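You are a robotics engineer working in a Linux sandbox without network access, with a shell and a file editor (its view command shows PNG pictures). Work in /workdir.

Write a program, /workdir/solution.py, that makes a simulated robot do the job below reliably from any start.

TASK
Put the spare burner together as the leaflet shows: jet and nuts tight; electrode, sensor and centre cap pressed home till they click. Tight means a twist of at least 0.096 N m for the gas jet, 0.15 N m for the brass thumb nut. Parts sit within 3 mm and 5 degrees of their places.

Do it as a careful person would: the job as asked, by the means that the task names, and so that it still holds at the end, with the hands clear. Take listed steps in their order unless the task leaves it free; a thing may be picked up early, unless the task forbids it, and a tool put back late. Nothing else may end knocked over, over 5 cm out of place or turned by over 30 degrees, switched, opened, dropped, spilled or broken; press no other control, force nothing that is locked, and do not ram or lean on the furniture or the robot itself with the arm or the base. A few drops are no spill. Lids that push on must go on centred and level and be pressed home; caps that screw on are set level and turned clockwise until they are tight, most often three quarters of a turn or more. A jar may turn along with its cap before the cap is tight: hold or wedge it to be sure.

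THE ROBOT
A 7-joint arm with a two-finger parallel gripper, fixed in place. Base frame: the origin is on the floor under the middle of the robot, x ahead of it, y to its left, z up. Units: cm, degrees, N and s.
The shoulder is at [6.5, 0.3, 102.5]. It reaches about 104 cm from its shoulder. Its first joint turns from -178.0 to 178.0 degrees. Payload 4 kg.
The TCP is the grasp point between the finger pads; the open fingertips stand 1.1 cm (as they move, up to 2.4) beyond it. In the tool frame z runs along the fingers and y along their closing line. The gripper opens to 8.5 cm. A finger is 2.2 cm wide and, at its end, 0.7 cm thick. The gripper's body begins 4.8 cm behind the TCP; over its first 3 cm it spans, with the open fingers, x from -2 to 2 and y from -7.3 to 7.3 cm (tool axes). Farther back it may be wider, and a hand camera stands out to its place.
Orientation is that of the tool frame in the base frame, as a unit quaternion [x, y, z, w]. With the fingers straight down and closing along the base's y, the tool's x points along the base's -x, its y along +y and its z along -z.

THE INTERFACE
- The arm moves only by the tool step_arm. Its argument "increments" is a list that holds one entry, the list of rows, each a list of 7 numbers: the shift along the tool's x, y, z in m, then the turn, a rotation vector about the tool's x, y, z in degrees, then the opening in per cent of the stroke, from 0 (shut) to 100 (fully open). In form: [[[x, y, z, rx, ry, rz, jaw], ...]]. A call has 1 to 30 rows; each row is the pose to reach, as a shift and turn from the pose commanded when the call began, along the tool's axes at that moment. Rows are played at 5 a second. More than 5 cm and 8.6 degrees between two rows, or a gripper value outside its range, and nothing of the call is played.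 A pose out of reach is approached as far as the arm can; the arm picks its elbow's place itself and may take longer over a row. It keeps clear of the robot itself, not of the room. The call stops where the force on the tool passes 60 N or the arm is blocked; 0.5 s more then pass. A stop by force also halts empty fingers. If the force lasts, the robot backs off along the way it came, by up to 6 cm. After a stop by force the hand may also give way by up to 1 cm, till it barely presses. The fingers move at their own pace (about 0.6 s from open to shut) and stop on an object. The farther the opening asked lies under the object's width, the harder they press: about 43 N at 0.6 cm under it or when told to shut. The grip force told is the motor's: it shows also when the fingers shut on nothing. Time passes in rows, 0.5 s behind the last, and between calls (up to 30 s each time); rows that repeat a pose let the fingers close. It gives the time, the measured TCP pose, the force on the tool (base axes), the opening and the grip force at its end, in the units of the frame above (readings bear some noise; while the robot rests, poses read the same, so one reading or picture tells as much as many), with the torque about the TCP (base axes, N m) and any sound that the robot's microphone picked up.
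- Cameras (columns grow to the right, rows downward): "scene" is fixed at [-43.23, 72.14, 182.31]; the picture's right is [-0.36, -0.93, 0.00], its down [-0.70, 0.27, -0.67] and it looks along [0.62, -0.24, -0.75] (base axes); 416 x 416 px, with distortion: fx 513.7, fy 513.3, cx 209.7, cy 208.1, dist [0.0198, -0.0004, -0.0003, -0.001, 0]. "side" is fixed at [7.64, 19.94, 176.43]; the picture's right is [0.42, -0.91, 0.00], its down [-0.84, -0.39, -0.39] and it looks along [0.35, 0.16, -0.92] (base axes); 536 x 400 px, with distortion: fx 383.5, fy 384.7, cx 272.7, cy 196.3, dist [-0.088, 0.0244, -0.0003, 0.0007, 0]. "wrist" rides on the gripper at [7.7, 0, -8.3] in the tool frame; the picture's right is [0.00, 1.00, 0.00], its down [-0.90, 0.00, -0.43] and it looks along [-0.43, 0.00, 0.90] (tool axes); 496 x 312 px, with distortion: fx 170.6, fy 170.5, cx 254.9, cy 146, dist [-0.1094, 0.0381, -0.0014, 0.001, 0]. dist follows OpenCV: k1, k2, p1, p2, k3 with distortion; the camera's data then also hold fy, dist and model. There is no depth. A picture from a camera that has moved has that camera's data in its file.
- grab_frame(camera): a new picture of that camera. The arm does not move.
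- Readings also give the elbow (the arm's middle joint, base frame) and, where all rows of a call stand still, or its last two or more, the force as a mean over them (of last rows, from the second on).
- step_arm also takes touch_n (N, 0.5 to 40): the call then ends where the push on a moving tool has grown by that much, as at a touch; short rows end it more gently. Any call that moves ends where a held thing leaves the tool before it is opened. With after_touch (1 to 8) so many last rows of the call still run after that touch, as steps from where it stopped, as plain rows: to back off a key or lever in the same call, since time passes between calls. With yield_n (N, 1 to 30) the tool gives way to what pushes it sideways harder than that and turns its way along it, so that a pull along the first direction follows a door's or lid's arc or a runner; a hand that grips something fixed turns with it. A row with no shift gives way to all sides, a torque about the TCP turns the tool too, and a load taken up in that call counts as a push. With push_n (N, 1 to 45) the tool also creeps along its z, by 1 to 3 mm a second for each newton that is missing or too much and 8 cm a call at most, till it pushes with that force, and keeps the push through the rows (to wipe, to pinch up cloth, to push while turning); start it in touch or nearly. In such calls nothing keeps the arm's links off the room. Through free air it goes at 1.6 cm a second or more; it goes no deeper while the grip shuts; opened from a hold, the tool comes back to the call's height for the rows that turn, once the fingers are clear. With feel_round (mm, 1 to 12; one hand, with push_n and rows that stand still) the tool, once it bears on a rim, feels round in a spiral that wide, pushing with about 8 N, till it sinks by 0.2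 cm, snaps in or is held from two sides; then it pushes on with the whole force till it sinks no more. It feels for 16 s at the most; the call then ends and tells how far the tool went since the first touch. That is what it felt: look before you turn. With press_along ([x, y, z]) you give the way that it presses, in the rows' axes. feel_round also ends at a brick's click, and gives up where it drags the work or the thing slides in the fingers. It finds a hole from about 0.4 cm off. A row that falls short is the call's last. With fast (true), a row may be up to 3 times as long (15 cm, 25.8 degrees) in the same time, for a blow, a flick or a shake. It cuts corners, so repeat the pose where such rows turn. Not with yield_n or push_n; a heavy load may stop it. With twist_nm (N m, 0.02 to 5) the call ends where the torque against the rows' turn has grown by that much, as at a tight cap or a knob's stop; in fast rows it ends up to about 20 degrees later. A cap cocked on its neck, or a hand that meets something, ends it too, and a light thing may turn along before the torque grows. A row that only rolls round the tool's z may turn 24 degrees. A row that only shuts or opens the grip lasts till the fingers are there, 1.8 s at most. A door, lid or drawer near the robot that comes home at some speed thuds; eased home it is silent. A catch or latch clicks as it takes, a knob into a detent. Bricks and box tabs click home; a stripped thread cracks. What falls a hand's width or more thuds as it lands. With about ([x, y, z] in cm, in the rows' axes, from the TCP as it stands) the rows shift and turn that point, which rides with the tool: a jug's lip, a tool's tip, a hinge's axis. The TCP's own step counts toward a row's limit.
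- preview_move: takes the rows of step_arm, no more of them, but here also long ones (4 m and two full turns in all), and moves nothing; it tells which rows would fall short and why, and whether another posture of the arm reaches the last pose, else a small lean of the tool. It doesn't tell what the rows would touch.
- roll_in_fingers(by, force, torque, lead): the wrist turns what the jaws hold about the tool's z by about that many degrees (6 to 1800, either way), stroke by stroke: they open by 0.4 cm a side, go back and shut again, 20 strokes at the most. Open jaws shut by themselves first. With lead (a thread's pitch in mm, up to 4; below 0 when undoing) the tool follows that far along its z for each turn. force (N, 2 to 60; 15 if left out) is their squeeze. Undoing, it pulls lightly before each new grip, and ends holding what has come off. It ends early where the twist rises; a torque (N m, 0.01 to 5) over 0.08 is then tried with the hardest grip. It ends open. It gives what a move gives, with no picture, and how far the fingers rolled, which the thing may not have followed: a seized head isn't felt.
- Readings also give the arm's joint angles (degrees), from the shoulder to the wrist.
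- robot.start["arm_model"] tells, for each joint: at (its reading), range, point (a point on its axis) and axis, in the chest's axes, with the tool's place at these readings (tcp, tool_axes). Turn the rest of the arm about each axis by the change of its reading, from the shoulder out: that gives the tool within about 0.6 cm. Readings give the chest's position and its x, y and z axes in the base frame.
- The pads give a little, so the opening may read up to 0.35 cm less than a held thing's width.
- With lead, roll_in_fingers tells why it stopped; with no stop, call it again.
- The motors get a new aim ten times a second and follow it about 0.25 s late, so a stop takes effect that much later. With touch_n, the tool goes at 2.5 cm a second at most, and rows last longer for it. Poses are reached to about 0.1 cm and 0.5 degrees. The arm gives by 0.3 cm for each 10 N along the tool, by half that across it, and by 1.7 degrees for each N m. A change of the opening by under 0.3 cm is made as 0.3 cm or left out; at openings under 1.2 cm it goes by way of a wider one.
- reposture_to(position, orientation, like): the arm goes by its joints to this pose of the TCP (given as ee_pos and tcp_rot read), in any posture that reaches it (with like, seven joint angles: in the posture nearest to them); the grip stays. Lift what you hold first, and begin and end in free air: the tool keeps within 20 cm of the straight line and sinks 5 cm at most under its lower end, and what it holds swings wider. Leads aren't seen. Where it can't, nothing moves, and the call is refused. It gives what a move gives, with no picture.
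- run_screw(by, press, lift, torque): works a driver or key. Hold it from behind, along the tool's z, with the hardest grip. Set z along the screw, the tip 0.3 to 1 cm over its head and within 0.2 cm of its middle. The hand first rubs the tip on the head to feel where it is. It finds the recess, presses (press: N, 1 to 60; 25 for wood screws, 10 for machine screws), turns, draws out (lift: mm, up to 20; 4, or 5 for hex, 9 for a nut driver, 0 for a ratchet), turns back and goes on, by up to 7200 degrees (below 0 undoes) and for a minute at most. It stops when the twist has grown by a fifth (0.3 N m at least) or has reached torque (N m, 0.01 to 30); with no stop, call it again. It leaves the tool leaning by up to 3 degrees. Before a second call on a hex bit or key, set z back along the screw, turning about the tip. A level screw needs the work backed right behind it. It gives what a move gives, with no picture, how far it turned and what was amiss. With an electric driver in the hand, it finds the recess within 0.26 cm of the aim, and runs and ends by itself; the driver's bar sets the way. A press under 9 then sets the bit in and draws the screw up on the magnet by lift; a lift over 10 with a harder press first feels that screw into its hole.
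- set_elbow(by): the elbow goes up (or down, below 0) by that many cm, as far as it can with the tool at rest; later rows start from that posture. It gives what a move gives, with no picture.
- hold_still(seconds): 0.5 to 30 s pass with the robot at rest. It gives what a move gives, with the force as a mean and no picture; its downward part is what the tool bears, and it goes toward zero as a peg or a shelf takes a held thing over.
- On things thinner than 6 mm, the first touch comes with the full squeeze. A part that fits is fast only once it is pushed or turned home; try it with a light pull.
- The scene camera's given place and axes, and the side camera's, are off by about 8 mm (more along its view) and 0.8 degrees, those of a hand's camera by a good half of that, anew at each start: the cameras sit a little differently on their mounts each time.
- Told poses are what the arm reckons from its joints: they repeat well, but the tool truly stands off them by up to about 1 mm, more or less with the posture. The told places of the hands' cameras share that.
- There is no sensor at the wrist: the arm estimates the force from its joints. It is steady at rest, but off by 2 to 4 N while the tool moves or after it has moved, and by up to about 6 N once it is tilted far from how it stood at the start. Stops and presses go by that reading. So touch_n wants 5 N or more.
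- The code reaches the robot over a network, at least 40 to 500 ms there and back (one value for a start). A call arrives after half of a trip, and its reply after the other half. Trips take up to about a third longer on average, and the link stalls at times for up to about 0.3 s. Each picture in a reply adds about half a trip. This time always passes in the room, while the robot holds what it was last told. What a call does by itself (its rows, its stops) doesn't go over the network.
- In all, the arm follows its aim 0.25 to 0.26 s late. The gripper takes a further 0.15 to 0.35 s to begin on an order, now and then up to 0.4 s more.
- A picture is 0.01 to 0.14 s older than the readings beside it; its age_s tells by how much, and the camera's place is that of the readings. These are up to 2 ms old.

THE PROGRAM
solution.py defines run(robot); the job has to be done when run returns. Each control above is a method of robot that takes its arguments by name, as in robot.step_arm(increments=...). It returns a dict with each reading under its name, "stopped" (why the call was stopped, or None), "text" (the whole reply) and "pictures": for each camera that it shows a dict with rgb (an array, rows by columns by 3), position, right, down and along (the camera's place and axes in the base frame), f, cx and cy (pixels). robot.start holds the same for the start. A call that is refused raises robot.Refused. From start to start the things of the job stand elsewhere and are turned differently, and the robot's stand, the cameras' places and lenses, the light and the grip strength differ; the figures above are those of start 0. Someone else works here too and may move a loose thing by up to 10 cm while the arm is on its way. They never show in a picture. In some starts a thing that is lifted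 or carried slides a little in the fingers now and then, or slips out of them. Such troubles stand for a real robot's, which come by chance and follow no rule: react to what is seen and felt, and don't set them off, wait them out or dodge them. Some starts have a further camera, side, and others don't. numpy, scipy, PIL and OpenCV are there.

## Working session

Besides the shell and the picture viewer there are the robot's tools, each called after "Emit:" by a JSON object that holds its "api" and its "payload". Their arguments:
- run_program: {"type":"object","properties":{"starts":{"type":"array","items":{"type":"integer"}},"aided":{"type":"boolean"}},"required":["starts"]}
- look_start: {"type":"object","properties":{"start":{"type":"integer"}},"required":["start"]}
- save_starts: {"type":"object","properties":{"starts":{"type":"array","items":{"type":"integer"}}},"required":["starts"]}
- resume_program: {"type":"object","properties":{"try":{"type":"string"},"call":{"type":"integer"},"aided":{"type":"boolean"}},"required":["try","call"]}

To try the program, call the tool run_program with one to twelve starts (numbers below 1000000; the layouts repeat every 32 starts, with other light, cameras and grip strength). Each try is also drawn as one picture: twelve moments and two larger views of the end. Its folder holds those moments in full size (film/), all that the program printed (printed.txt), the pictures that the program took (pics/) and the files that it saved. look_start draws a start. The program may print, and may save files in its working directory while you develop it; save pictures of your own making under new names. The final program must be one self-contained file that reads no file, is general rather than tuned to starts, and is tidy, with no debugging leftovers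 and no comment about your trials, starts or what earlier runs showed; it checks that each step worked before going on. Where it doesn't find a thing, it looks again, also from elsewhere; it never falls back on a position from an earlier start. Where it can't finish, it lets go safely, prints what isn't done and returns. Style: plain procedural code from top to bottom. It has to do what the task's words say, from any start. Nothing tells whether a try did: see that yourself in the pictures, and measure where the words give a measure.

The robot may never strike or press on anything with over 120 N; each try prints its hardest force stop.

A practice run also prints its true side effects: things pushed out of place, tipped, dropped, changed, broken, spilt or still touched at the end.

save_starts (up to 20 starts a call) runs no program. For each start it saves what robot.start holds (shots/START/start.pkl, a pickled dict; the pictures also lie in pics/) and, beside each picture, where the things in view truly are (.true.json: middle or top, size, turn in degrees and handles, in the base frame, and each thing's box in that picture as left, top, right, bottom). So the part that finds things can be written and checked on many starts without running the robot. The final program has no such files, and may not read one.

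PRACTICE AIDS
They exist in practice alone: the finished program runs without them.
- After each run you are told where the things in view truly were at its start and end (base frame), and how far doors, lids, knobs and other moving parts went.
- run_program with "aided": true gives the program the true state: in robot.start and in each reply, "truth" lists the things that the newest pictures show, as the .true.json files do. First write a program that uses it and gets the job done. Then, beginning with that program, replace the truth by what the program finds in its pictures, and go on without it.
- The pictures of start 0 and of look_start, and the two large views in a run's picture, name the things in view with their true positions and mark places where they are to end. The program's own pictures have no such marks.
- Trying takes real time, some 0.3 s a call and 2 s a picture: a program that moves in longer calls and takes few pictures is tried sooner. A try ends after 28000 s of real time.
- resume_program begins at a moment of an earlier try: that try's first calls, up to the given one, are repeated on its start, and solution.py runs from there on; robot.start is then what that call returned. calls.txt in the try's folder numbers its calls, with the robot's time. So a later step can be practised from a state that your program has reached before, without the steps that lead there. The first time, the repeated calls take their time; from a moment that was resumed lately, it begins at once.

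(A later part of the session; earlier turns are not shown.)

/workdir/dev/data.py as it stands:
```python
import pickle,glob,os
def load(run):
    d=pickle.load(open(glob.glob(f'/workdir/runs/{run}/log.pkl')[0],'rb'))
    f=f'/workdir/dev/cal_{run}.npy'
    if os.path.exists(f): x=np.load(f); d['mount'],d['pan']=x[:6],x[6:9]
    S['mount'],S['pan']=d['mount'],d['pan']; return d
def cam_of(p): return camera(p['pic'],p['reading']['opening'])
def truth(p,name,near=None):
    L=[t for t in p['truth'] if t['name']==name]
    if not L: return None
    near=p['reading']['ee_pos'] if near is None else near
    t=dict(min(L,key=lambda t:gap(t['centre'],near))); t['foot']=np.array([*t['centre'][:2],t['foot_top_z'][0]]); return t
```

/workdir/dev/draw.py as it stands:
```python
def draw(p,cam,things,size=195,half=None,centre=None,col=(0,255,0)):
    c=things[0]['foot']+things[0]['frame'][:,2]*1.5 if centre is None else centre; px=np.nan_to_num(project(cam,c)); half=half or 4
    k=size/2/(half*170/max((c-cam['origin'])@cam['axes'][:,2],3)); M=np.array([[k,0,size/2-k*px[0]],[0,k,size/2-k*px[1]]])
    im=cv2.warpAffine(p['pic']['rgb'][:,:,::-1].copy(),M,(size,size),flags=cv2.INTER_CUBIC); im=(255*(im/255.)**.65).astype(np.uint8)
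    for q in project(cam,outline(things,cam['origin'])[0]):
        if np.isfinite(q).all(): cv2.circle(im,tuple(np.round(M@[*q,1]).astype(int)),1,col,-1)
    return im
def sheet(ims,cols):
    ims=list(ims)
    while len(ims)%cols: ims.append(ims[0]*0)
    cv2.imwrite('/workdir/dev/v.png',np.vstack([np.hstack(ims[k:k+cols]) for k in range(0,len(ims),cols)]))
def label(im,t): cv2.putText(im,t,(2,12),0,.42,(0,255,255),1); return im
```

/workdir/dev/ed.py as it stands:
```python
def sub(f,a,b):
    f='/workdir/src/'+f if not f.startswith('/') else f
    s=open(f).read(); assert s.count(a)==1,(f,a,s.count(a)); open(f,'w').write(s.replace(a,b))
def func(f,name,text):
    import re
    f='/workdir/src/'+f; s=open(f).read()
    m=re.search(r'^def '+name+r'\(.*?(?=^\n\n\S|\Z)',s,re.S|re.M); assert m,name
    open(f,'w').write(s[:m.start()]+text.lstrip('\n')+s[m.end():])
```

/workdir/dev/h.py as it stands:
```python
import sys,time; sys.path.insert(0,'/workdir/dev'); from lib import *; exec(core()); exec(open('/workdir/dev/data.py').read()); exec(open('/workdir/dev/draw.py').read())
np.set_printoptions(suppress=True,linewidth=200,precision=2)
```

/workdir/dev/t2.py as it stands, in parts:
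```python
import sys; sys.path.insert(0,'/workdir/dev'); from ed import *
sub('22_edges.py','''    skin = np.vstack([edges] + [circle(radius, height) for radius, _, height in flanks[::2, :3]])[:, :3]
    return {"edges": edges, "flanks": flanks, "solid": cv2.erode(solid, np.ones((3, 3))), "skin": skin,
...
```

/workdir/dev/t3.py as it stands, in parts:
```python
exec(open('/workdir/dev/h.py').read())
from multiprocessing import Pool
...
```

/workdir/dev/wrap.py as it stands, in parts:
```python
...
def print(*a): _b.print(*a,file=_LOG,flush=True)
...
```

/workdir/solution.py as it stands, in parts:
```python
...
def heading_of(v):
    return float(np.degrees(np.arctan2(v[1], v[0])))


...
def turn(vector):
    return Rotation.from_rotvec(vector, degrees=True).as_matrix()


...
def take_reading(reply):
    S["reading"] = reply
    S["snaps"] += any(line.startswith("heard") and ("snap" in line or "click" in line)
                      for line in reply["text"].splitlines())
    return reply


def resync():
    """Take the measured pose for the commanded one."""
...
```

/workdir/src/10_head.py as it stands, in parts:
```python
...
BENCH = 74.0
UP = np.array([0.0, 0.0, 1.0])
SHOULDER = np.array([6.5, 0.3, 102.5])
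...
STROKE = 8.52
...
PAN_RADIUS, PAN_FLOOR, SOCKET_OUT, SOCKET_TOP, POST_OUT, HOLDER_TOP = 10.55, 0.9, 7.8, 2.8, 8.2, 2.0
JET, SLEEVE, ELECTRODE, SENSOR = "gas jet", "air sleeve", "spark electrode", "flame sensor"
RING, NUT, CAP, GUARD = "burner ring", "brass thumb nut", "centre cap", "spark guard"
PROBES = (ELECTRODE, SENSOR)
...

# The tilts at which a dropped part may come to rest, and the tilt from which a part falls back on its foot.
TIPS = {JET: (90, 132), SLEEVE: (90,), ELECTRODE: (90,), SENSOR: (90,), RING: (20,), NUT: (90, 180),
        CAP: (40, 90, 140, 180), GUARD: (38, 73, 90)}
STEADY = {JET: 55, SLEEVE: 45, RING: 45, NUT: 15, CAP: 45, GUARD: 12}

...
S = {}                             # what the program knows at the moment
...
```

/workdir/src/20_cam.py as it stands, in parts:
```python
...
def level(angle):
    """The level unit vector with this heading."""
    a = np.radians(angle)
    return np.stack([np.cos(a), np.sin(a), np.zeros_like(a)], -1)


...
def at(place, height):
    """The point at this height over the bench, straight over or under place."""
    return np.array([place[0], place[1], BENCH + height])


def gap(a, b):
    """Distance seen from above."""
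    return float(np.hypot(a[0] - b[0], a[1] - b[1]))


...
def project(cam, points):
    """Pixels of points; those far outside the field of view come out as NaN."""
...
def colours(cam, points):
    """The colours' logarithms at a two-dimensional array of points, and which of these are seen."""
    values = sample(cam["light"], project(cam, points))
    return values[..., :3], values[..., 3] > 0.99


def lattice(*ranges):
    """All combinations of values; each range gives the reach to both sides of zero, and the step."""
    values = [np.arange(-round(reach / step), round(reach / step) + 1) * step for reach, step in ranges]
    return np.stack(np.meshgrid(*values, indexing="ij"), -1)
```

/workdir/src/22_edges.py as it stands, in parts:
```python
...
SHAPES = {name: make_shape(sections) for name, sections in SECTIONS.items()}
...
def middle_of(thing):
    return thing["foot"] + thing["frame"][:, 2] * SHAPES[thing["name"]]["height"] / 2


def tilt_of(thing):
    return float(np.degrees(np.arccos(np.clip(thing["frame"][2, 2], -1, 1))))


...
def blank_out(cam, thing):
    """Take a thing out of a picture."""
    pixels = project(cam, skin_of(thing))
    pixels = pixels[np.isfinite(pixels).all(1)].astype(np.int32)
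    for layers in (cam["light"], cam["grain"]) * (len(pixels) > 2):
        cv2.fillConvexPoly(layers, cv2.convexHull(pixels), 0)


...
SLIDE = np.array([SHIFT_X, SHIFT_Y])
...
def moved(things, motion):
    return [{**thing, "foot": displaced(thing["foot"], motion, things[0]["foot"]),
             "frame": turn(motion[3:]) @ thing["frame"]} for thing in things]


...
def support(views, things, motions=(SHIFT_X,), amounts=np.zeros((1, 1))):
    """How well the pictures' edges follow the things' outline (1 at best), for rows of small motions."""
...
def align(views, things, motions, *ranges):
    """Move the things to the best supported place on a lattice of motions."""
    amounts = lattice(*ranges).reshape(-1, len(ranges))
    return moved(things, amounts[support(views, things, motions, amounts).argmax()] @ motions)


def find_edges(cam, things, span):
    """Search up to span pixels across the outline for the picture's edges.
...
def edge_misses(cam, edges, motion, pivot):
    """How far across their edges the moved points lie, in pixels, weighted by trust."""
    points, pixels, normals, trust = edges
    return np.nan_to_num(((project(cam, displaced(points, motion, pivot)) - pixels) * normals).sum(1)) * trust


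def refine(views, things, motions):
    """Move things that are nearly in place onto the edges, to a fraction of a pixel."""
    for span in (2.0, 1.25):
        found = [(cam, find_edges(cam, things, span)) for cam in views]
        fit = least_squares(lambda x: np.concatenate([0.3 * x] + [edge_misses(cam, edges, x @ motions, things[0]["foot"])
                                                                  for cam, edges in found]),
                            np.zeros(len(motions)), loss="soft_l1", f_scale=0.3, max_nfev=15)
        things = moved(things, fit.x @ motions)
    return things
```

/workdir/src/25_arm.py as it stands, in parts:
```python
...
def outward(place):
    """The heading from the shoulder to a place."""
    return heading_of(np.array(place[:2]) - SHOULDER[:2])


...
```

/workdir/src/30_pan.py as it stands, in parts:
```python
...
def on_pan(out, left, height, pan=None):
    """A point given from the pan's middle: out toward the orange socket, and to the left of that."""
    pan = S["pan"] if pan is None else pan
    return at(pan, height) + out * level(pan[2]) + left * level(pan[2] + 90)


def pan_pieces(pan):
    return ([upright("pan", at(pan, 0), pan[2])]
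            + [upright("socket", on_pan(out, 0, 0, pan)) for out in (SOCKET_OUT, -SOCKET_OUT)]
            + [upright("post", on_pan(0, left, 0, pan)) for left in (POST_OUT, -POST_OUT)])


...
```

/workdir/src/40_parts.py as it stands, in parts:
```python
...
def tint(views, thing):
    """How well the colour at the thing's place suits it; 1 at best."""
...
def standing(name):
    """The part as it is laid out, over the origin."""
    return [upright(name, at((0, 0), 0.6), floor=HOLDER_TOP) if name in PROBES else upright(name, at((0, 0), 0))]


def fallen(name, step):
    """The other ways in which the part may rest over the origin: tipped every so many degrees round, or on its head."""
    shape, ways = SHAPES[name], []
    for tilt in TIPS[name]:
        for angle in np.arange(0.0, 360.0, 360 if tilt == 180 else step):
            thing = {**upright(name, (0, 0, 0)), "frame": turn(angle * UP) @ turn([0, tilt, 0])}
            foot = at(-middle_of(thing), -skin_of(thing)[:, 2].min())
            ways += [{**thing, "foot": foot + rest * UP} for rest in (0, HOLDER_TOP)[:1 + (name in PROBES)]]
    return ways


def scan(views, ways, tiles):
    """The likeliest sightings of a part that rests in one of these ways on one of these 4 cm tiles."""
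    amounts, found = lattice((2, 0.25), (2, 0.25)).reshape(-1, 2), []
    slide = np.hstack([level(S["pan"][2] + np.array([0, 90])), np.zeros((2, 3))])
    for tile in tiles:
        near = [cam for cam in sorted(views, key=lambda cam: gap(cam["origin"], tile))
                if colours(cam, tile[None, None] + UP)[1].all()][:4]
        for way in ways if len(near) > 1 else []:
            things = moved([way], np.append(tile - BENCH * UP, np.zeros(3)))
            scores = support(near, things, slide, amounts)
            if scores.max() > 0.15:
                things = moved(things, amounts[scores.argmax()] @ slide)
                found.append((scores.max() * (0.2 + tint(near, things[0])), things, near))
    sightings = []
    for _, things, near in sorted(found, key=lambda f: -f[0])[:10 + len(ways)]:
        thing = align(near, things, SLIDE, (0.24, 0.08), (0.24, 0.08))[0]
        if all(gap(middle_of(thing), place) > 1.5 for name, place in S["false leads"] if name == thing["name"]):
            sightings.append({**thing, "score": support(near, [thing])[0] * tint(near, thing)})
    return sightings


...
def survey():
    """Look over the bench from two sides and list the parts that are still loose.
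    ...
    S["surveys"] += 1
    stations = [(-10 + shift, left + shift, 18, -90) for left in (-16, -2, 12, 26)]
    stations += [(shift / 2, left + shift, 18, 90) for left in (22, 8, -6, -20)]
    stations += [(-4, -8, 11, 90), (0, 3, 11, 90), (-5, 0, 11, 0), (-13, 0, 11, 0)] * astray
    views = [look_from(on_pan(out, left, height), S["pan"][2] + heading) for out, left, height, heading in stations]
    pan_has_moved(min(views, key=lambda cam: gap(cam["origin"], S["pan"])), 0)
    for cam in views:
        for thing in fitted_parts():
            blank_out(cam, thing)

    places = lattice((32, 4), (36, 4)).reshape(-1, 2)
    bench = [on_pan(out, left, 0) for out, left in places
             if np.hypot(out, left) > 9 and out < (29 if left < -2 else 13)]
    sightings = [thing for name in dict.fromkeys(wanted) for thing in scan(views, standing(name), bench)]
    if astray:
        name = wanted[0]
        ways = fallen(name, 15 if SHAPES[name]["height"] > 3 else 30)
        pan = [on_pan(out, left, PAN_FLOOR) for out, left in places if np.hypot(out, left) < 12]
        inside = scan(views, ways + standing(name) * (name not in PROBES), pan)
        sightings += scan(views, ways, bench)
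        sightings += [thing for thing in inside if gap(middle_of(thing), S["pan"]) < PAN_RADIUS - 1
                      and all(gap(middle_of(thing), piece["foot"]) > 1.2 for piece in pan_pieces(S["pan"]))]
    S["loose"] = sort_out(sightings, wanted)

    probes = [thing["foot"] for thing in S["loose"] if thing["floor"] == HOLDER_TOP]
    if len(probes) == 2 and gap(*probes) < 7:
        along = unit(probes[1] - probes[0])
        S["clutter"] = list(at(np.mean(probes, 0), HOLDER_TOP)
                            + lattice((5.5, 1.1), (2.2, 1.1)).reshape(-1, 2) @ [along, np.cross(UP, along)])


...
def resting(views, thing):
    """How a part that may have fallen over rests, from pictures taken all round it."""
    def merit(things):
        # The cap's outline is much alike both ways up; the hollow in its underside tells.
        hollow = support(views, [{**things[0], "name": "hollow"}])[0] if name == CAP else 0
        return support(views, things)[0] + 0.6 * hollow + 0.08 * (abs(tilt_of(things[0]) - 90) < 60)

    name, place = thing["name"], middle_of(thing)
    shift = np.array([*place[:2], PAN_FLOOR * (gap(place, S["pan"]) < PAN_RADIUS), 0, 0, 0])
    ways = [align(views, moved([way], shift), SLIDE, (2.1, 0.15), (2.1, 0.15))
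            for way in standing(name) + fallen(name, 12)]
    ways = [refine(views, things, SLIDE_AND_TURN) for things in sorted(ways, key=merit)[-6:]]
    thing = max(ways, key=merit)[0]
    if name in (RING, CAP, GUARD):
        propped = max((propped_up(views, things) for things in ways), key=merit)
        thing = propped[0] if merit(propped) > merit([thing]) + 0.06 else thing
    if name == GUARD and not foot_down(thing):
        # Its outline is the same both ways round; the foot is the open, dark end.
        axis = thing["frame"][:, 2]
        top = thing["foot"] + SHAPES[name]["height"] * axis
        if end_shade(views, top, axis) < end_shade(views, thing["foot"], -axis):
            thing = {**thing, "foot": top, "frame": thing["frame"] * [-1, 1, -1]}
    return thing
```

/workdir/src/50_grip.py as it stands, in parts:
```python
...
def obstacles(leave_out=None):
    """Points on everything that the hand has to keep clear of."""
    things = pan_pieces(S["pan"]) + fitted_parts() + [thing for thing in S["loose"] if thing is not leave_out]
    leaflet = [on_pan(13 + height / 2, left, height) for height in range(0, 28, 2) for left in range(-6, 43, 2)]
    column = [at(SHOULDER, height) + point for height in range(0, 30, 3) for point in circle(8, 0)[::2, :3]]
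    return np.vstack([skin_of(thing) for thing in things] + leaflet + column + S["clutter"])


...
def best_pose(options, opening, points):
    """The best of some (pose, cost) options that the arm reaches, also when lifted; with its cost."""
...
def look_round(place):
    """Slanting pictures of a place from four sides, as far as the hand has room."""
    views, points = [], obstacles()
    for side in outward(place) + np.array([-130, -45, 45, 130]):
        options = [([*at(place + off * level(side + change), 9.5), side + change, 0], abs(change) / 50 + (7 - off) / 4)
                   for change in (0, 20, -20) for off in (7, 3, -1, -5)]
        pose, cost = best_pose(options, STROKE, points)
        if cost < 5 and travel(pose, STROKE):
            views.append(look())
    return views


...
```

```bash
cd /workdir; cp -r src dev/old/src_029; python3 - <<'E'
import sys; sys.path.insert(0,'/workdir/dev')
from ed import *
import inspect,ed; print(inspect.getsource(ed))
E
cat dev/lib.py | head -30
cat > dev/t_sv.py <<'E'
exec(open('/workdir/dev/h.py').read())
import re
def surveys(run):
    d=load(run); P=d['pics']; i=0
    while i<len(P):
        if P[i]['tag'].startswith('look_from<survey'):
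            j=i
            while j<len(P) and P[j]['tag'].startswith('look_from<survey') and P[j]['state']['surveys']==P[i]['state']['surveys']: j+=1
            yield d,P[i:j],i
            i=j
        else: i+=1
def replay(ps):
    global look_from,STEPS
    st=pickle.loads(pickle.dumps(ps[0]['state'])); S.update(st); S['surveys']-=1
    it=iter(ps); look_from=lambda *a: cam_of(next(it))
    return
_so=sort_out
def sort_out(s,w):
    global ALL; ALL=s; return _so(s,w)
STEPS0=list(STEPS)
for a in sys.argv[1:]:
    run,name=a.split(':'); name=globals()[name]
    txt=open(f'/workdir/runs/{run}/log.txt').read()
    for d,ps,i in surveys(run):
        if len(ps)!=12 or name not in ps[0]['state']['astray']: continue
        if name==CAP and GUARD in ps[0]['state']['astray']: continue
        replay(ps); S['false leads']=[]
        STEPS=S['done']+[s for s in STEPS0 if s[0]==name]
        t=time.time(); survey()
        T=[t for p in ps for t in (p['truth'] or []) if t['name']==name]
        tc=T[-1] if T else None
        print(run,i,'true',tc and (tc['centre'],tc['tilt'],round(gap(tc['centre'],S['pan']),1)),f'{time.time()-t:.0f}s')
        seen=[]
        for s in sorted(ALL,key=lambda s:-s['score']):
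            if any(gap(middle_of(s),m)<1.5 for m in seen): continue
            seen.append(middle_of(s))
            print(f"    {s['score']:.2f} tilt {tilt_of(s):.0f} r {gap(middle_of(s),S['pan']):.1f} err {gap(middle_of(s),tc['centre']) if tc else -1:.1f}")
            if len(seen)>=4: break
        break
E
(python3 dev/t_sv.py 029_start2:GUARD 029_start3:GUARD 029_start10:GUARD 029_start12:GUARD 029_start14:GUARD 029_start4:GUARD > /tmp/a.txt 2>&1 &
python3 dev/t_sv.py 029_start5:GUARD 029_start9:GUARD 029_start1:GUARD 029_start6:GUARD 029_start11:GUARD 029_start13:GUARD > /tmp/b.txt 2>&1; wait); cat /tmp/a.txt /tmp/b.txt
```

```text
def sub(f,a,b):
    f='/workdir/src/'+f if not f.startswith('/') else f
    s=open(f).read(); assert s.count(a)==1,(f,a,s.count(a)); open(f,'w').write(s.replace(a,b))
def func(f,name,text):
    import re
    f='/workdir/src/'+f; s=open(f).read()
    m=re.search(r'^def '+name+r'\(.*?(?=^\n\n\S|\Z)',s,re.S|re.M); assert m,name
    open(f,'w').write(s[:m.start()]+text.lstrip('\n')+s[m.end():])

import glob,os
def core(upto=99):
    return ''.join(open(f).read() for f in sorted(glob.glob('/workdir/src/*.py')) if int(os.path.basename(f)[:2])<=upto)
029_start2 144 true ([48.9, 19.7, 75.4], 90, 20.9) 49s
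    0.41 tilt 38 r 6.6 err 24.8
    0.41 tilt 73 r 11.6 err 28.4
    0.38 tilt 73 r 7.4 err 22.2
    0.37 tilt 38 r 24.0 err 3.2
029_start3 128 true ([62.9, 2.1, 75.5], 90, 13.6) 50s
    0.43 tilt 38 r 6.1 err 8.9
    0.40 tilt 73 r 32.0 err 31.7
    0.40 tilt 38 r 29.9 err 26.2
    0.39 tilt 38 r 7.4 err 10.2
029_start10 44 true ([56.9, 55.9, 75.5], 90, 17.3) 55s
    0.50 tilt 90 r 17.2 err 0.1
    0.45 tilt 38 r 6.6 err 13.8
    0.37 tilt 73 r 11.6 err 13.1
    0.36 tilt 38 r 7.8 err 17.2
029_start12 44 true ([48.9, 30.2, 75.5], 90, 13.8) 53s
    0.49 tilt 38 r 6.6 err 18.5
    0.41 tilt 90 r 13.8 err 0.1
    0.39 tilt 38 r 6.2 err 17.1
    0.36 tilt 73 r 11.6 err 22.7
029_start14 44 true ([55.9, 17.4, 75.5], 90, 23.7) 54s
    0.49 tilt 38 r 6.6 err 27.3
    0.36 tilt 73 r 11.6 err 30.8
    0.35 tilt 90 r 44.2 err 25.6
    0.35 tilt 38 r 18.7 err 32.0
029_start4 71 true ([47.1, 32.0, 75.4], 90, 13.5) 55s
    0.44 tilt 38 r 6.8 err 17.4
    0.40 tilt 38 r 6.2 err 15.6
    0.37 tilt 90 r 13.6 err 1.0
    0.37 tilt 73 r 11.7 err 20.4
029_start5 44 true ([36.6, -5.6, 75.5], 90, 17.2) 54s
    0.41 tilt 38 r 6.7 err 23.7
    0.41 tilt 90 r 16.9 err 0.3
    0.39 tilt 38 r 7.4 err 13.0
    0.37 tilt 73 r 11.6 err 28.6
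029_start9 126 true ([47.6, 27.8, 75.5], 90, 15.7) 52s
    0.49 tilt 73 r 31.8 err 20.4
    0.47 tilt 38 r 6.2 err 20.8
    0.44 tilt 90 r 15.6 err 0.1
    0.42 tilt 38 r 6.7 err 21.9
029_start1 127 true ([42.6, 36.2, 75.5], 90, 17.4) 53s
    0.55 tilt 90 r 17.4 err 0.1
    0.50 tilt 38 r 20.9 err 12.8
    0.47 tilt 38 r 6.0 err 21.7
    0.45 tilt 73 r 31.7 err 15.7
029_start6 136 true ([37.5, 49.5, 78.2], 38, 8.0) 51s
    0.62 tilt 38 r 7.7 err 0.3
    0.52 tilt 38 r 6.7 err 6.0
    0.40 tilt 73 r 11.5 err 8.6
    0.38 tilt 38 r 7.2 err 11.1
029_start11 126 true ([37.7, 47.0, 79.3], 74, 7.0) 54s
    0.46 tilt 73 r 7.1 err 0.2
    0.44 tilt 38 r 6.0 err 10.5
    0.41 tilt 73 r 31.7 err 24.7
    0.39 tilt 38 r 6.6 err 11.9
029_start13 120 true ([49.8, 23.8, 75.5], 90, 20.1) 54s
    0.46 tilt 38 r 21.7 err 13.0
    0.41 tilt 90 r 20.3 err 0.2
    0.39 tilt 38 r 22.6 err 34.7
    0.38 tilt 38 r 7.2 err 25.6
```

```bash
cd /workdir; python3 - <<'E'
import sys; sys.path.insert(0,'/workdir/dev')
from ed import *
func('40_parts.py','scan','''
def scan(views, ways, tiles, earlier=()):
    """The likeliest sightings of a part that rests in one of these ways on one of these 4 cm tiles.

    What earlier pictures show as well, from before the part got there, counts against a sighting.
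    """
    amounts, found = lattice((2, 0.25), (2, 0.25)).reshape(-1, 2), []
    slide = np.hstack([level(S["pan"][2] + np.array([0, 90])), np.zeros((2, 3))])
    for tile in tiles:
        near, before = ([cam for cam in sorted(cams, key=lambda cam: gap(cam["origin"], tile))
                         if colours(cam, tile[None, None] + UP)[1].all()][:4] for cams in (views, earlier))
        for way in ways if len(near) > 1 else []:
            things = moved([way], np.append(tile - BENCH * UP, np.zeros(3)))
            scores = support(near, things, slide, amounts)
            if scores.max() > 0.15:
                old = 0.7 * np.maximum(support(before, things, slide, amounts), 0)
                best = (scores - old).argmax()
                things = moved(things, amounts[best] @ slide)
                found.append(((scores - old)[best] * (0.2 + tint(near, things[0])), things, near, old[best]))
    sightings = []
    for _, things, near, old in sorted(found, key=lambda f: -f[0])[:10 + len(ways)]:
        thing = align(near, things, SLIDE, (0.24, 0.08), (0.24, 0.08))[0]
        if all(gap(middle_of(thing), place) > 1.5 for name, place in S["false leads"] if name == thing["name"]):
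            sightings.append({**thing, "score": (support(near, [thing])[0] - old) * tint(near, thing)})
    return sightings
''')
sub('40_parts.py','''            blank_out(cam, thing)

    places''','''            blank_out(cam, thing)
    earlier = S.setdefault("first views", views) if S["surveys"] > 1 else []
    S.setdefault("first views", views)

    places''')
sub('40_parts.py','inside = scan(views, ways + standing(name) * (name not in PROBES), pan)','inside = scan(views, ways + standing(name) * (name not in PROBES), pan, earlier)')
sub('40_parts.py','sightings += scan(views, ways, bench)','sightings += scan(views, ways, bench, earlier)')
sub('/workdir/dev/t_sv.py',"replay(ps); S['false leads']=[]","replay(ps); S['false leads']=[]; S['first views']=[cam_of(p) for p in next(surveys(run))[1]]")
E
(python3 dev/t_sv.py 029_start2:GUARD 029_start3:GUARD 029_start10:GUARD 029_start12:GUARD 029_start14:GUARD 029_start4:GUARD > /tmp/a.txt 2>&1 &
python3 dev/t_sv.py 029_start5:GUARD 029_start9:GUARD 029_start1:GUARD 029_start6:GUARD 029_start11:GUARD 029_start13:GUARD > /tmp/b.txt 2>&1; wait); cat /tmp/a.txt /tmp/b.txt
```

```text
029_start2 144 true ([48.9, 19.7, 75.4], 90, 20.9) 56s
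    0.33 tilt 38 r 33.2 err 53.8
    0.33 tilt 38 r 6.9 err 24.9
    0.31 tilt 73 r 41.0 err 56.3
    0.31 tilt 38 r 35.5 err 48.6
029_start3 128 true ([62.9, 2.1, 75.5], 90, 13.6) 58s
    0.40 tilt 73 r 32.0 err 31.7
    0.40 tilt 38 r 29.9 err 26.2
    0.37 tilt 0 r 22.6 err 23.1
    0.36 tilt 73 r 33.4 err 34.3
029_start10 44 true ([56.9, 55.9, 75.5], 90, 17.3) 62s
    0.50 tilt 90 r 17.2 err 0.1
    0.33 tilt 38 r 7.8 err 17.2
    0.32 tilt 0 r 28.5 err 30.4
    0.32 tilt 73 r 37.9 err 36.5
029_start12 44 true ([48.9, 30.2, 75.5], 90, 13.7) 63s
    0.41 tilt 90 r 13.7 err 0.1
    0.34 tilt 38 r 6.7 err 18.5
    0.30 tilt 90 r 44.4 err 31.5
    0.30 tilt 90 r 6.2 err 19.4
029_start14 44 true ([55.9, 17.4, 75.5], 90, 23.7) 60s
    0.37 tilt 38 r 6.6 err 27.3
    0.35 tilt 90 r 44.2 err 25.6
    0.34 tilt 90 r 23.3 err 0.5
    0.34 tilt 38 r 43.7 err 21.3
029_start4 71 true ([47.1, 32.0, 75.4], 90, 13.5) 60s
    0.37 tilt 90 r 13.5 err 1.0
    0.29 tilt 38 r 6.8 err 17.4
    0.29 tilt 73 r 5.7 err 15.0
    0.28 tilt 38 r 7.9 err 12.1
029_start5 44 true ([36.6, -5.6, 75.5], 90, 17.2) 62s
    0.41 tilt 90 r 16.9 err 0.3
    0.34 tilt 38 r 7.4 err 13.0
    0.34 tilt 38 r 35.9 err 26.3
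    0.33 tilt 73 r 37.7 err 27.8
029_start9 126 true ([47.6, 27.8, 75.5], 90, 15.7) 62s
    0.43 tilt 90 r 15.6 err 0.1
    0.43 tilt 73 r 31.8 err 20.4
    0.36 tilt 73 r 33.0 err 20.4
    0.32 tilt 90 r 13.1 err 2.7
029_start1 127 true ([42.6, 36.2, 75.5], 90, 17.4) 63s
    0.53 tilt 90 r 17.3 err 0.2
    0.37 tilt 73 r 32.3 err 15.8
    0.37 tilt 73 r 31.6 err 15.6
    0.32 tilt 38 r 30.3 err 16.5
029_start6 136 true ([37.5, 49.5, 78.2], 38, 8.0) 61s
    0.60 tilt 38 r 7.8 err 0.3
    0.39 tilt 38 r 6.8 err 5.8
    0.36 tilt 0 r 22.5 err 30.4
    0.36 tilt 38 r 7.0 err 2.0
029_start11 126 true ([37.7, 47.0, 79.3], 74, 7.1) 60s
    0.38 tilt 90 r 5.9 err 1.7
    0.37 tilt 73 r 31.8 err 24.7
    0.35 tilt 90 r 7.5 err 0.5
    0.33 tilt 38 r 32.1 err 25.2
029_start13 120 true ([49.8, 23.8, 75.5], 90, 20.1) 58s
    0.39 tilt 90 r 20.3 err 0.2
    0.39 tilt 73 r 31.8 err 12.7
    0.34 tilt 38 r 8.1 err 15.1
    0.32 tilt 38 r 30.3 err 13.9
```

```bash
cd /workdir; cat dev/draw.py; cat > dev/t.py <<'E'
exec(open('/workdir/dev/h.py').read())
ims=[]
for run,i0 in (('029_start2',144),('029_start3',128),('029_start14',44)):
    d=load(run); ps=d['pics'][i0:i0+12]; S.update(ps[0]['state'])
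    T=[t for p in ps for t in (p['truth'] or []) if t['name']==GUARD][-1]
    c=np.array(T['centre']); cams=[cam_of(p) for p in ps]
    order=sorted(range(12),key=lambda k:gap(cams[k]['origin'],c))
    order=[k for k in order if colours(cams[k],c[None,None])[1].all()][:5]
    row=[]
    for k in order:
        u,v=project(cams[k],c[None])[0].astype(int)
        im=np.pad(ps[k]['pic']['rgb'],((50,50),(50,50),(0,0)))[v:v+100,u:u+100]
        row.append(cv2.resize(im,None,fx=2.6,fy=2.6,interpolation=cv2.INTER_CUBIC))
    while len(row)<5: row.append(np.zeros_like(row[0]))
    ims.append(np.hstack(row))
    best=[]
    for w in fallen(GUARD,15):
        if abs(tilt_of(w)-90)>1: continue
        th=align([cams[k] for k in order[:4]],moved([w],np.array([*c[:2],0,0,0,0])),SLIDE,(1,0.08),(1,0.08))
        best.append((support([cams[k] for k in order[:4]],th)[0],tint([cams[k] for k in order[:4]],th[0]),gap(middle_of(th[0]),c)))
    print(run,sorted(best)[-3:], (c-on_pan(0,0,0))@level(S['pan'][2]),(c-on_pan(0,0,0))@level(S['pan'][2]+90))
cv2.imwrite('/workdir/dev/v.png',np.vstack(ims)[...,::-1])
E
python3 dev/t.py
```

```text
def draw(p,cam,things,size=195,half=None,centre=None,col=(0,255,0)):
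    c=things[0]['foot']+things[0]['frame'][:,2]*1.5 if centre is None else centre; px=np.nan_to_num(project(cam,c)); half=half or 4
    k=size/2/(half*170/max((c-cam['origin'])@cam['axes'][:,2],3)); M=np.array([[k,0,size/2-k*px[0]],[0,k,size/2-k*px[1]]])
    im=cv2.warpAffine(p['pic']['rgb'][:,:,::-1].copy(),M,(size,size),flags=cv2.INTER_CUBIC); im=(255*(im/255.)**.65).astype(np.uint8)
    for q in project(cam,outline(things,cam['origin'])[0]):
        if np.isfinite(q).all(): cv2.circle(im,tuple(np.round(M@[*q,1]).astype(int)),1,col,-1)
    return im
def sheet(ims,cols):
    ims=list(ims)
    while len(ims)%cols: ims.append(ims[0]*0)
    cv2.imwrite('/workdir/dev/v.png',np.vstack([np.hstack(ims[k:k+cols]) for k in range(0,len(ims),cols)]))
def label(im,t): cv2.putText(im,t,(2,12),0,.42,(0,255,255),1); return im
029_start2 [(np.float64(0.25430437673765355), 1.0, 0.3298484500494127), (np.float64(0.30488555270838574), 1.0, 0.17888543819998254), (np.float64(0.32482505673289314), 1.0, 0.16000000000000014)] -6.686874093696745 -19.8082230688412
029_start3 [(np.float64(0.22065412499568557), 1.0, 0.466476151587625), (np.float64(0.33031885996892935), 1.0, 0.17888543819998015), (np.float64(0.33553306468831057), 1.0, 0.11313708498984613)] 11.254615561010777 -7.586818315447117
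029_start14 [(np.float64(0.3298032315854989), 1.0, 0.8836288813749833), (np.float64(0.3412631690769227), 1.0, 0.4525483399593908), (np.float64(0.3484827950698492), 1.0, 0.5122499389946298)] -6.92613533735589 -22.654103981015997
```

View /workdir/dev/v.png

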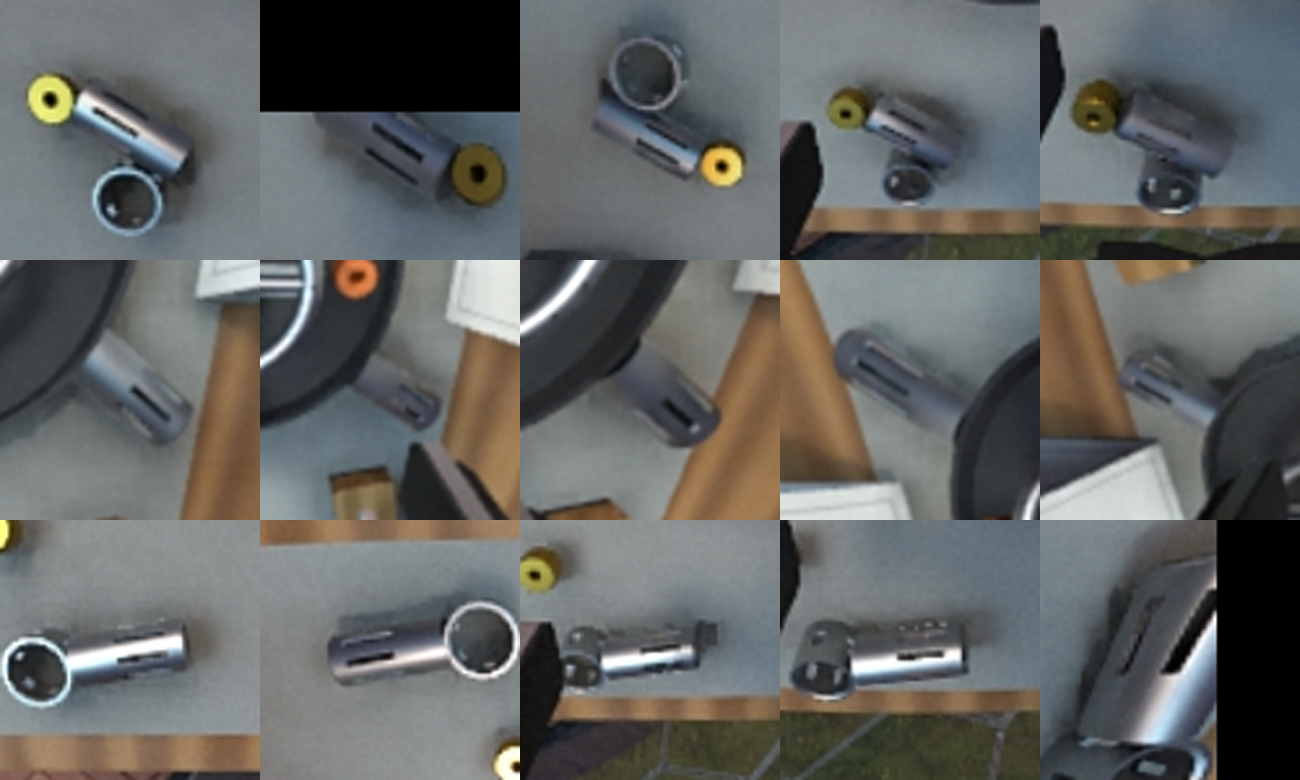

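```bash
cd /workdir; cp src/40_parts.py /tmp/40_earlier.py; cp dev/old/src_029/40_parts.py src/40_parts.py; python3 - <<'E'
import sys; sys.path.insert(0,'/workdir/dev')
from ed import *
sub('10_head.py','''# The tilts at which a dropped part may come to rest, and the tilt from which a part falls back on its foot.
TIPS = {JET: (90, 132), SLEEVE: (90,), ELECTRODE: (90,), SENSOR: (90,), RING: (20,), NUT: (90, 180),
        CAP: (40, 90, 140, 180), GUARD: (38, 73, 90)}
''','''# The tilts at which a dropped part may come to rest on the flat, those at which it may lean on the burner,
# and the tilt from which it falls back on its foot.
TIPS = {JET: (90, 132), SLEEVE: (90,), ELECTRODE: (90,), SENSOR: (90,), NUT: (90, 180), CAP: (180,), GUARD: (90,)}
LEANS = {RING: (20,), CAP: (40, 90, 140), GUARD: (38, 73)}
''')
sub('40_parts.py','''def fallen(name, step):
    """The other ways in which the part may rest over the origin: tipped every so many degrees round, or on its head."""
    shape, ways = SHAPES[name], []
    for tilt in TIPS[name]:''','''def fallen(name, tilts, step):
    """The part over the origin, tipped by each of the tilts toward every so many degrees round."""
    ways = []
    for tilt in tilts:''')
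sub('40_parts.py','''        ways = fallen(name, 15 if SHAPES[name]["height"] > 3 else 30)
        pan = [on_pan(out, left, PAN_FLOOR) for out, left in places if np.hypot(out, left) < 12]
        inside = scan(views, ways + standing(name) * (name not in PROBES), pan)
        sightings += scan(views, ways, bench)
        sightings += [thing for thing in inside if gap(middle_of(thing), S["pan"]) < PAN_RADIUS - 1
                      and all(gap(middle_of(thing), piece["foot"]) > 1.2 for piece in pan_pieces(S["pan"]))]
''','''        sightings += scan_astray(views, name, bench, [on_pan(out, left, PAN_FLOOR) for out, left in places
                                                      if np.hypot(out, left) < 12])
''')
sub('40_parts.py','''        name = wanted[0]
        sightings += scan_astray(views, name, bench, [on_pan(out, left, PAN_FLOOR) for out, left in places
                                                      if np.hypot(out, left) < 12])
''','''        pan = [on_pan(out, left, PAN_FLOOR) for out, left in places if np.hypot(out, left) < 12]
        sightings += scan_fallen(views, wanted[0], bench, pan)
''')
sub('40_parts.py','''def sort_out(''','''def scan_fallen(views, name, bench, pan):
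    """Sightings of a part that lies on the bench or in the pan or, which is less likely, leans on the burner."""
    step = 15 if SHAPES[name]["height"] > 3 else 30
    lying, leaning = (fallen(name, tilts.get(name, ()), step) for tilts in (TIPS, LEANS))
    rim = [tile for tile in bench if gap(tile, S["pan"]) < PAN_RADIUS + SHAPES[name]["radius"] + 2]
    outside = scan(views, lying, bench) + scan(views, leaning, rim, 0.75)
    inside = scan(views, lying + standing(name) * (name not in PROBES), pan) + scan(views, leaning, pan, 0.75)
    return outside + [thing for thing in inside if gap(middle_of(thing), S["pan"]) < PAN_RADIUS - 1
                      and all(gap(middle_of(thing), piece["foot"]) > 1.2 for piece in pan_pieces(S["pan"]))]


def sort_out(''')
sub('40_parts.py','def scan(views, ways, tiles):','def scan(views, ways, tiles, weight=1.0):')
sub('40_parts.py','"score": support(near, [thing])[0] * tint(near, thing)})','"score": weight * support(near, [thing])[0] * tint(near, thing)})')
sub('40_parts.py','standing(name) + fallen(name, 12)]','standing(name) + fallen(name, TIPS.get(name, ()) + LEANS.get(name, ()), 12)]')
sub('40_parts.py','    if name in (RING, CAP, GUARD):','    if name in LEANS:')
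E
(python3 dev/t_sv.py 029_start2:GUARD 029_start3:GUARD 029_start10:GUARD 029_start12:GUARD 029_start14:GUARD 029_start4:GUARD > /tmp/a.txt 2>&1 &
python3 dev/t_sv.py 029_start5:GUARD 029_start9:GUARD 029_start1:GUARD 029_start6:GUARD 029_start11:GUARD 029_start13:GUARD > /tmp/b.txt 2>&1; wait); cat /tmp/a.txt /tmp/b.txt
```

```text
029_start2 144 true ([48.9, 19.7, 75.4], 90, 20.9) 24s
    0.33 tilt 90 r 31.4 err 33.6
    0.33 tilt 90 r 33.7 err 35.9
    0.33 tilt 90 r 20.8 err 0.2
    0.32 tilt 90 r 17.8 err 27.0
029_start3 128 true ([62.9, 2.1, 75.5], 90, 13.6) 26s
    0.37 tilt 0 r 22.6 err 23.1
    0.34 tilt 90 r 35.5 err 36.8
    0.33 tilt 90 r 13.5 err 0.1
    0.33 tilt 90 r 8.0 err 21.3
029_start10 44 true ([56.9, 55.9, 75.5], 90, 17.3) 27s
    0.50 tilt 90 r 17.2 err 0.1
    0.33 tilt 38 r 6.6 err 13.8
    0.32 tilt 0 r 28.5 err 30.4
    0.32 tilt 0 r 8.8 err 22.0
029_start12 44 true ([48.9, 30.2, 75.5], 90, 13.7) 27s
    0.41 tilt 90 r 13.7 err 0.1
    0.36 tilt 38 r 6.7 err 18.5
    0.33 tilt 90 r 8.7 err 9.4
    0.33 tilt 90 r 17.9 err 23.7
029_start14 44 true ([55.9, 17.4, 75.5], 90, 23.7) 27s
    0.37 tilt 38 r 6.6 err 27.3
    0.35 tilt 90 r 44.2 err 25.6
    0.35 tilt 90 r 23.2 err 0.5
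    0.33 tilt 90 r 17.8 err 28.6
029_start4 71 true ([47.1, 32.0, 75.4], 90, 13.5) 26s
    0.37 tilt 90 r 13.5 err 1.0
    0.33 tilt 90 r 31.8 err 18.8
    0.33 tilt 90 r 33.2 err 19.9
    0.33 tilt 38 r 6.8 err 17.4
029_start5 44 true ([36.6, -5.6, 75.5], 90, 17.2) 26s
    0.41 tilt 90 r 16.9 err 0.3
    0.34 tilt 90 r 43.1 err 26.3
    0.31 tilt 90 r 6.2 err 20.8
    0.30 tilt 0 r 8.8 err 24.2
029_start9 126 true ([47.6, 27.8, 75.5], 90, 15.7) 25s
    0.44 tilt 90 r 15.6 err 0.1
    0.35 tilt 38 r 6.2 err 20.7
    0.32 tilt 90 r 13.1 err 2.7
    0.32 tilt 38 r 6.7 err 21.9
029_start1 127 true ([42.6, 36.2, 75.5], 90, 17.4) 26s
    0.55 tilt 90 r 17.3 err 0.2
    0.36 tilt 38 r 6.0 err 21.7
    0.34 tilt 90 r 37.2 err 39.8
    0.33 tilt 90 r 8.0 err 16.6
029_start6 136 true ([37.5, 49.5, 78.2], 38, 8.0) 27s
    0.47 tilt 38 r 7.8 err 0.3
    0.39 tilt 38 r 6.7 err 5.9
    0.37 tilt 90 r 33.0 err 38.0
    0.36 tilt 0 r 22.5 err 30.4
029_start11 126 true ([37.7, 47.0, 79.3], 74, 7.1) 25s
    0.38 tilt 90 r 5.9 err 1.7
    0.37 tilt 90 r 8.7 err 1.7
    0.34 tilt 90 r 30.6 err 23.5
    0.34 tilt 73 r 7.2 err 0.2
029_start13 120 true ([49.8, 23.8, 75.5], 90, 20.1) 25s
    0.41 tilt 90 r 20.3 err 0.2
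    0.32 tilt 90 r 8.0 err 19.7
    0.30 tilt 90 r 21.3 err 2.3
    0.30 tilt 0 r 35.1 err 15.4
```

```bash
cd /workdir; awk '/FORCED DROP spark guard/,0' runs/029_start10/log.txt | grep -E "^>>|spark guard@|Stopped" | cut -c1-200 | head -30; cat > dev/t.py <<'E'
exec(open('/workdir/dev/h.py').read())
d=load('029_start10'); p=d['pics'][55]; S.update(p['state']); S['loose']=[]
place=np.array([56.9,55.9,75.5]); points=obstacles()
print(S['pan'],(place-on_pan(0,0,0))@level(S['pan'][2]),(place-on_pan(0,0,0))@level(S['pan'][2]+90), gap(place,SHOULDER))
for side in outward(place) + np.array([-130, -45, 45, 130]):
    for pitch in (0,15,30):
        options = [([*at(place + off * level(side + change), 9.5), side + change, pitch], abs(change) / 50 + (7 - off) / 4)
                   for change in (0, 20, -20) for off in (7, 3, -1, -5)]
        print(round(side),pitch,best_pose(options, STROKE, points))
E
python3 dev/t.py
```

```text
>> FORCED DROP spark guard wall [50.93 54.47 90.12 60.   20.  ] 11.192373137040013
>> carry_over  -> False 
>> support pan 1 0.58
>> pan_has_moved  -> False [39.78 53.42 45.23]
>> survey  -> None 
     spark guard@[59.82 56.69 75.42] ax[-0.97 -0.26  0.  ] yaw-165.0 s0.50 TRUE [56.9, 55.9, 75.5] yaw 102.0 tilt 90
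>> choose_grip  -> [[ 54.72  55.32  77.34 195.   -20.  ], 2.01] 
>> support spark guard 0 0.00
>> pick_up [spark guard@[59.82 56.69 75.42] ax[-0.97 -0.26  0.  ] yaw-165.0 s0.50] -> False TRUE [56.9, 55.9, 75.5] yaw 102.0 tilt 90
>> support pan 1 0.63
>> pan_has_moved  -> False [39.78 53.42 45.23]
>> survey  -> None 
     spark guard@[45.49 59.08 75.77] ax[-0.31 -0.53  0.79] yaw-120.0 s0.38 TRUE [56.9, 55.9, 75.5] yaw 102.0 tilt 90
>> resting  -> spark guard@[45.31 59.01 75.77] ax[-0.03 -0.62  0.79] yaw-92.5 TRUE [56.9, 55.9, 75.5] yaw 102.0 tilt 90
>> choose_grip  -> [[45.13 55.08 81.97 87.49 38.  ], 0.71] 
>> choose_grip  -> [[45.41 55.05 81.97 87.49 38.  ], 0.40] 
>> support spark guard 1 0.16
>> pick_up [spark guard@[45.58 58.97 75.77] ax[-0.03 -0.62  0.79] yaw-92.5 s0.38] -> False TRUE [56.9, 55.9, 75.5] yaw 102.0 tilt 90
>> support pan 1 0.57
>> pan_has_moved  -> False [39.78 53.42 45.23]
>> survey  -> None 
     spark guard@[45.46 58.91 75.77] ax[-0.62  0.    0.79] yaw180.0 s0.43 TRUE [56.9, 55.9, 75.5] yaw 102.0 tilt 90
>> resting  -> spark guard@[45.71 58.38 78.07] ax[-0.78  0.55 -0.29] yaw144.6 TRUE [56.9, 55.9, 75.5] yaw 102.0 tilt 90
>> choose_grip  -> [[ 42.03  61.    78.53 144.58  20.  ], 19.36] 
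>> choose_grip_by_ends  -> [[42.94 59.61 76.88 54.58  0.  ], 1.33, 6.65] 
>> support spark guard 4 0.21
>> support spark guard 1 0.09
>> pick_up [spark guard@[45.71 58.38 78.07] ax[-0.78  0.55 -0.29] yaw144.6 s0.43] -> False TRUE [56.9, 55.9, 75.5] yaw 102.0 tilt 90
>> support pan 1 0.58
>> pan_has_moved  -> False [39.78 53.42 45.23]
[39.78 53.42 45.23] 13.815583499127914 -10.405106653054608 75.0434540782872
-82 0 (None, inf)
-82 15 (None, inf)
-82 30 (None, inf)
3 0 (None, inf)
3 15 (array([55.9 , 55.85, 83.5 ,  2.81, 15.  ]), np.float64(2.2277352221944633))
3 30 (array([63.89, 56.24, 83.5 ,  2.81, 30.  ]), np.float64(0.22851158559213539))
93 0 (None, inf)
93 15 (array([56.95, 54.9 , 83.5 , 92.81, 15.  ]), np.float64(2.105203625942258))
93 30 (array([56.75, 58.9 , 83.5 , 92.81, 30.  ]), np.float64(1.1095571633730557))
178 0 (None, inf)
178 15 (None, inf)
178 30 (None, inf)
```

```bash
cd /workdir; python3 - <<'E'
import sys; sys.path.insert(0,'/workdir/dev')
from ed import *
sub('50_grip.py','''        options = [([*at(place + off * level(side + change), 9.5), side + change, 0], abs(change) / 50 + (7 - off) / 4)
                   for change in (0, 20, -20) for off in (7, 3, -1, -5)]
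''','''        options = [([*at(place + off * level(side + change), 9.5), side + change, pitch],
                    abs(change) / 50 + (7 - off) / 4 + pitch / 8)
                   for pitch in (0, 15, 30) for change in (0, 20, -20) for off in (7, 3, -1, -5)]
''')
E
cat dev/build.py; python3 dev/build.py wrap; python3 -m pyflakes solution.py 2>&1 | head; awk 'length>120' src/*.py
```

```text
import sys; sys.path.insert(0,'/workdir/dev'); from lib import *
a=sys.argv[1:]
s=core(89 if any('main' in x for x in a) else 99)
for f in a: s+=open('/workdir/dev/'+f+'.py').read()
open('/workdir/solution.py','w').write(s); compile(s,'s','exec')
python3.13: No module named pyflakes
        fit = least_squares(lambda x: np.concatenate([0.3 * x] + [edge_misses(cam, edges, x @ motions, things[0]["foot"])
        thing.update(foot=np.array([*felt["foot"][:2], thing["foot"][2]]), frame=turn(heading_of(felt["frame"][:, 0]) * UP))
            reply = take_reading(S["robot"].roll_in_fingers(by=1800, force=15, torque=part["torque"], lead=part["lead"]))
```

```bash
cd /workdir; python3 - <<'E'
import sys; sys.path.insert(0,'/workdir/dev')
from ed import *
func('22_edges.py','refine','''
def refine(views, things, motions):
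    """Move things that are nearly in place onto the edges, to a fraction of a pixel."""
    def misses(x):
        rows = [edge_misses(cam, edges, x @ motions, things[0]["foot"]) for cam, edges in zip(views, found)]
        return np.concatenate([0.3 * x] + rows)

    for span in (2.0, 1.25):
        found = [find_edges(cam, things, span) for cam in views]
        fit = least_squares(misses, np.zeros(len(motions)), loss="soft_l1", f_scale=0.3, max_nfev=15)
        things = moved(things, fit.x @ motions)
    return things
''')
sub('60_fit.py','''        thing.update(foot=np.array([*felt["foot"][:2], thing["foot"][2]]), frame=turn(heading_of(felt["frame"][:, 0]) * UP))
''','''        thing["foot"][:2] = felt["foot"][:2]
        thing["frame"] = turn(heading_of(felt["frame"][:, 0]) * UP)
''')
sub('60_fit.py','''            reply = take_reading(S["robot"].roll_in_fingers(by=1800, force=15, torque=part["torque"], lead=part["lead"]))
            resync()
''','''            reply = S["robot"].roll_in_fingers(by=1800, force=15, torque=part["torque"], lead=part["lead"])
            take_reading(reply)
            resync()
''')
E
tail -c 200 src/22_edges.py | cat -A | tail -4
python3 dev/build.py; python3 - <<'E'
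import ast,re
s=open('/workdir/solution.py').read(); t=ast.parse(s)
names=[n.name for n in t.body if isinstance(n,ast.FunctionDef)]
for n in t.body:
    if isinstance(n,ast.Assign):
        for x in ast.walk(n.targets[0]):
            if isinstance(x,ast.Name): names.append(x.id)
print([n for n in set(names) if len(re.findall(r'\b'+n+r'\b',s))<2])
for f in ast.walk(t):
    if isinstance(f,ast.FunctionDef):
        st={x.id for x in ast.walk(f) if isinstance(x,ast.Name) and isinstance(x.ctx,ast.Store)}|{a.arg for a in f.args.args}
        ld={x.id for x in ast.walk(f) if isinstance(x,ast.Name) and isinstance(x.ctx,ast.Load)}
        if st-ld-{'_'}: print(f.name,st-ld-{'_'})
print(max(map(len,s.splitlines())),len(s.splitlines()))
E
python3 dev/build.py wrap
```

```text
things, span) for cam in views]$
        fit = least_squares(misses, np.zeros(len(motions)), loss="soft_l1", f_scale=0.3, max_nfev=15)$
        things = moved(things, fit.x @ motions)$
    return things$
['run']
120 1396
```

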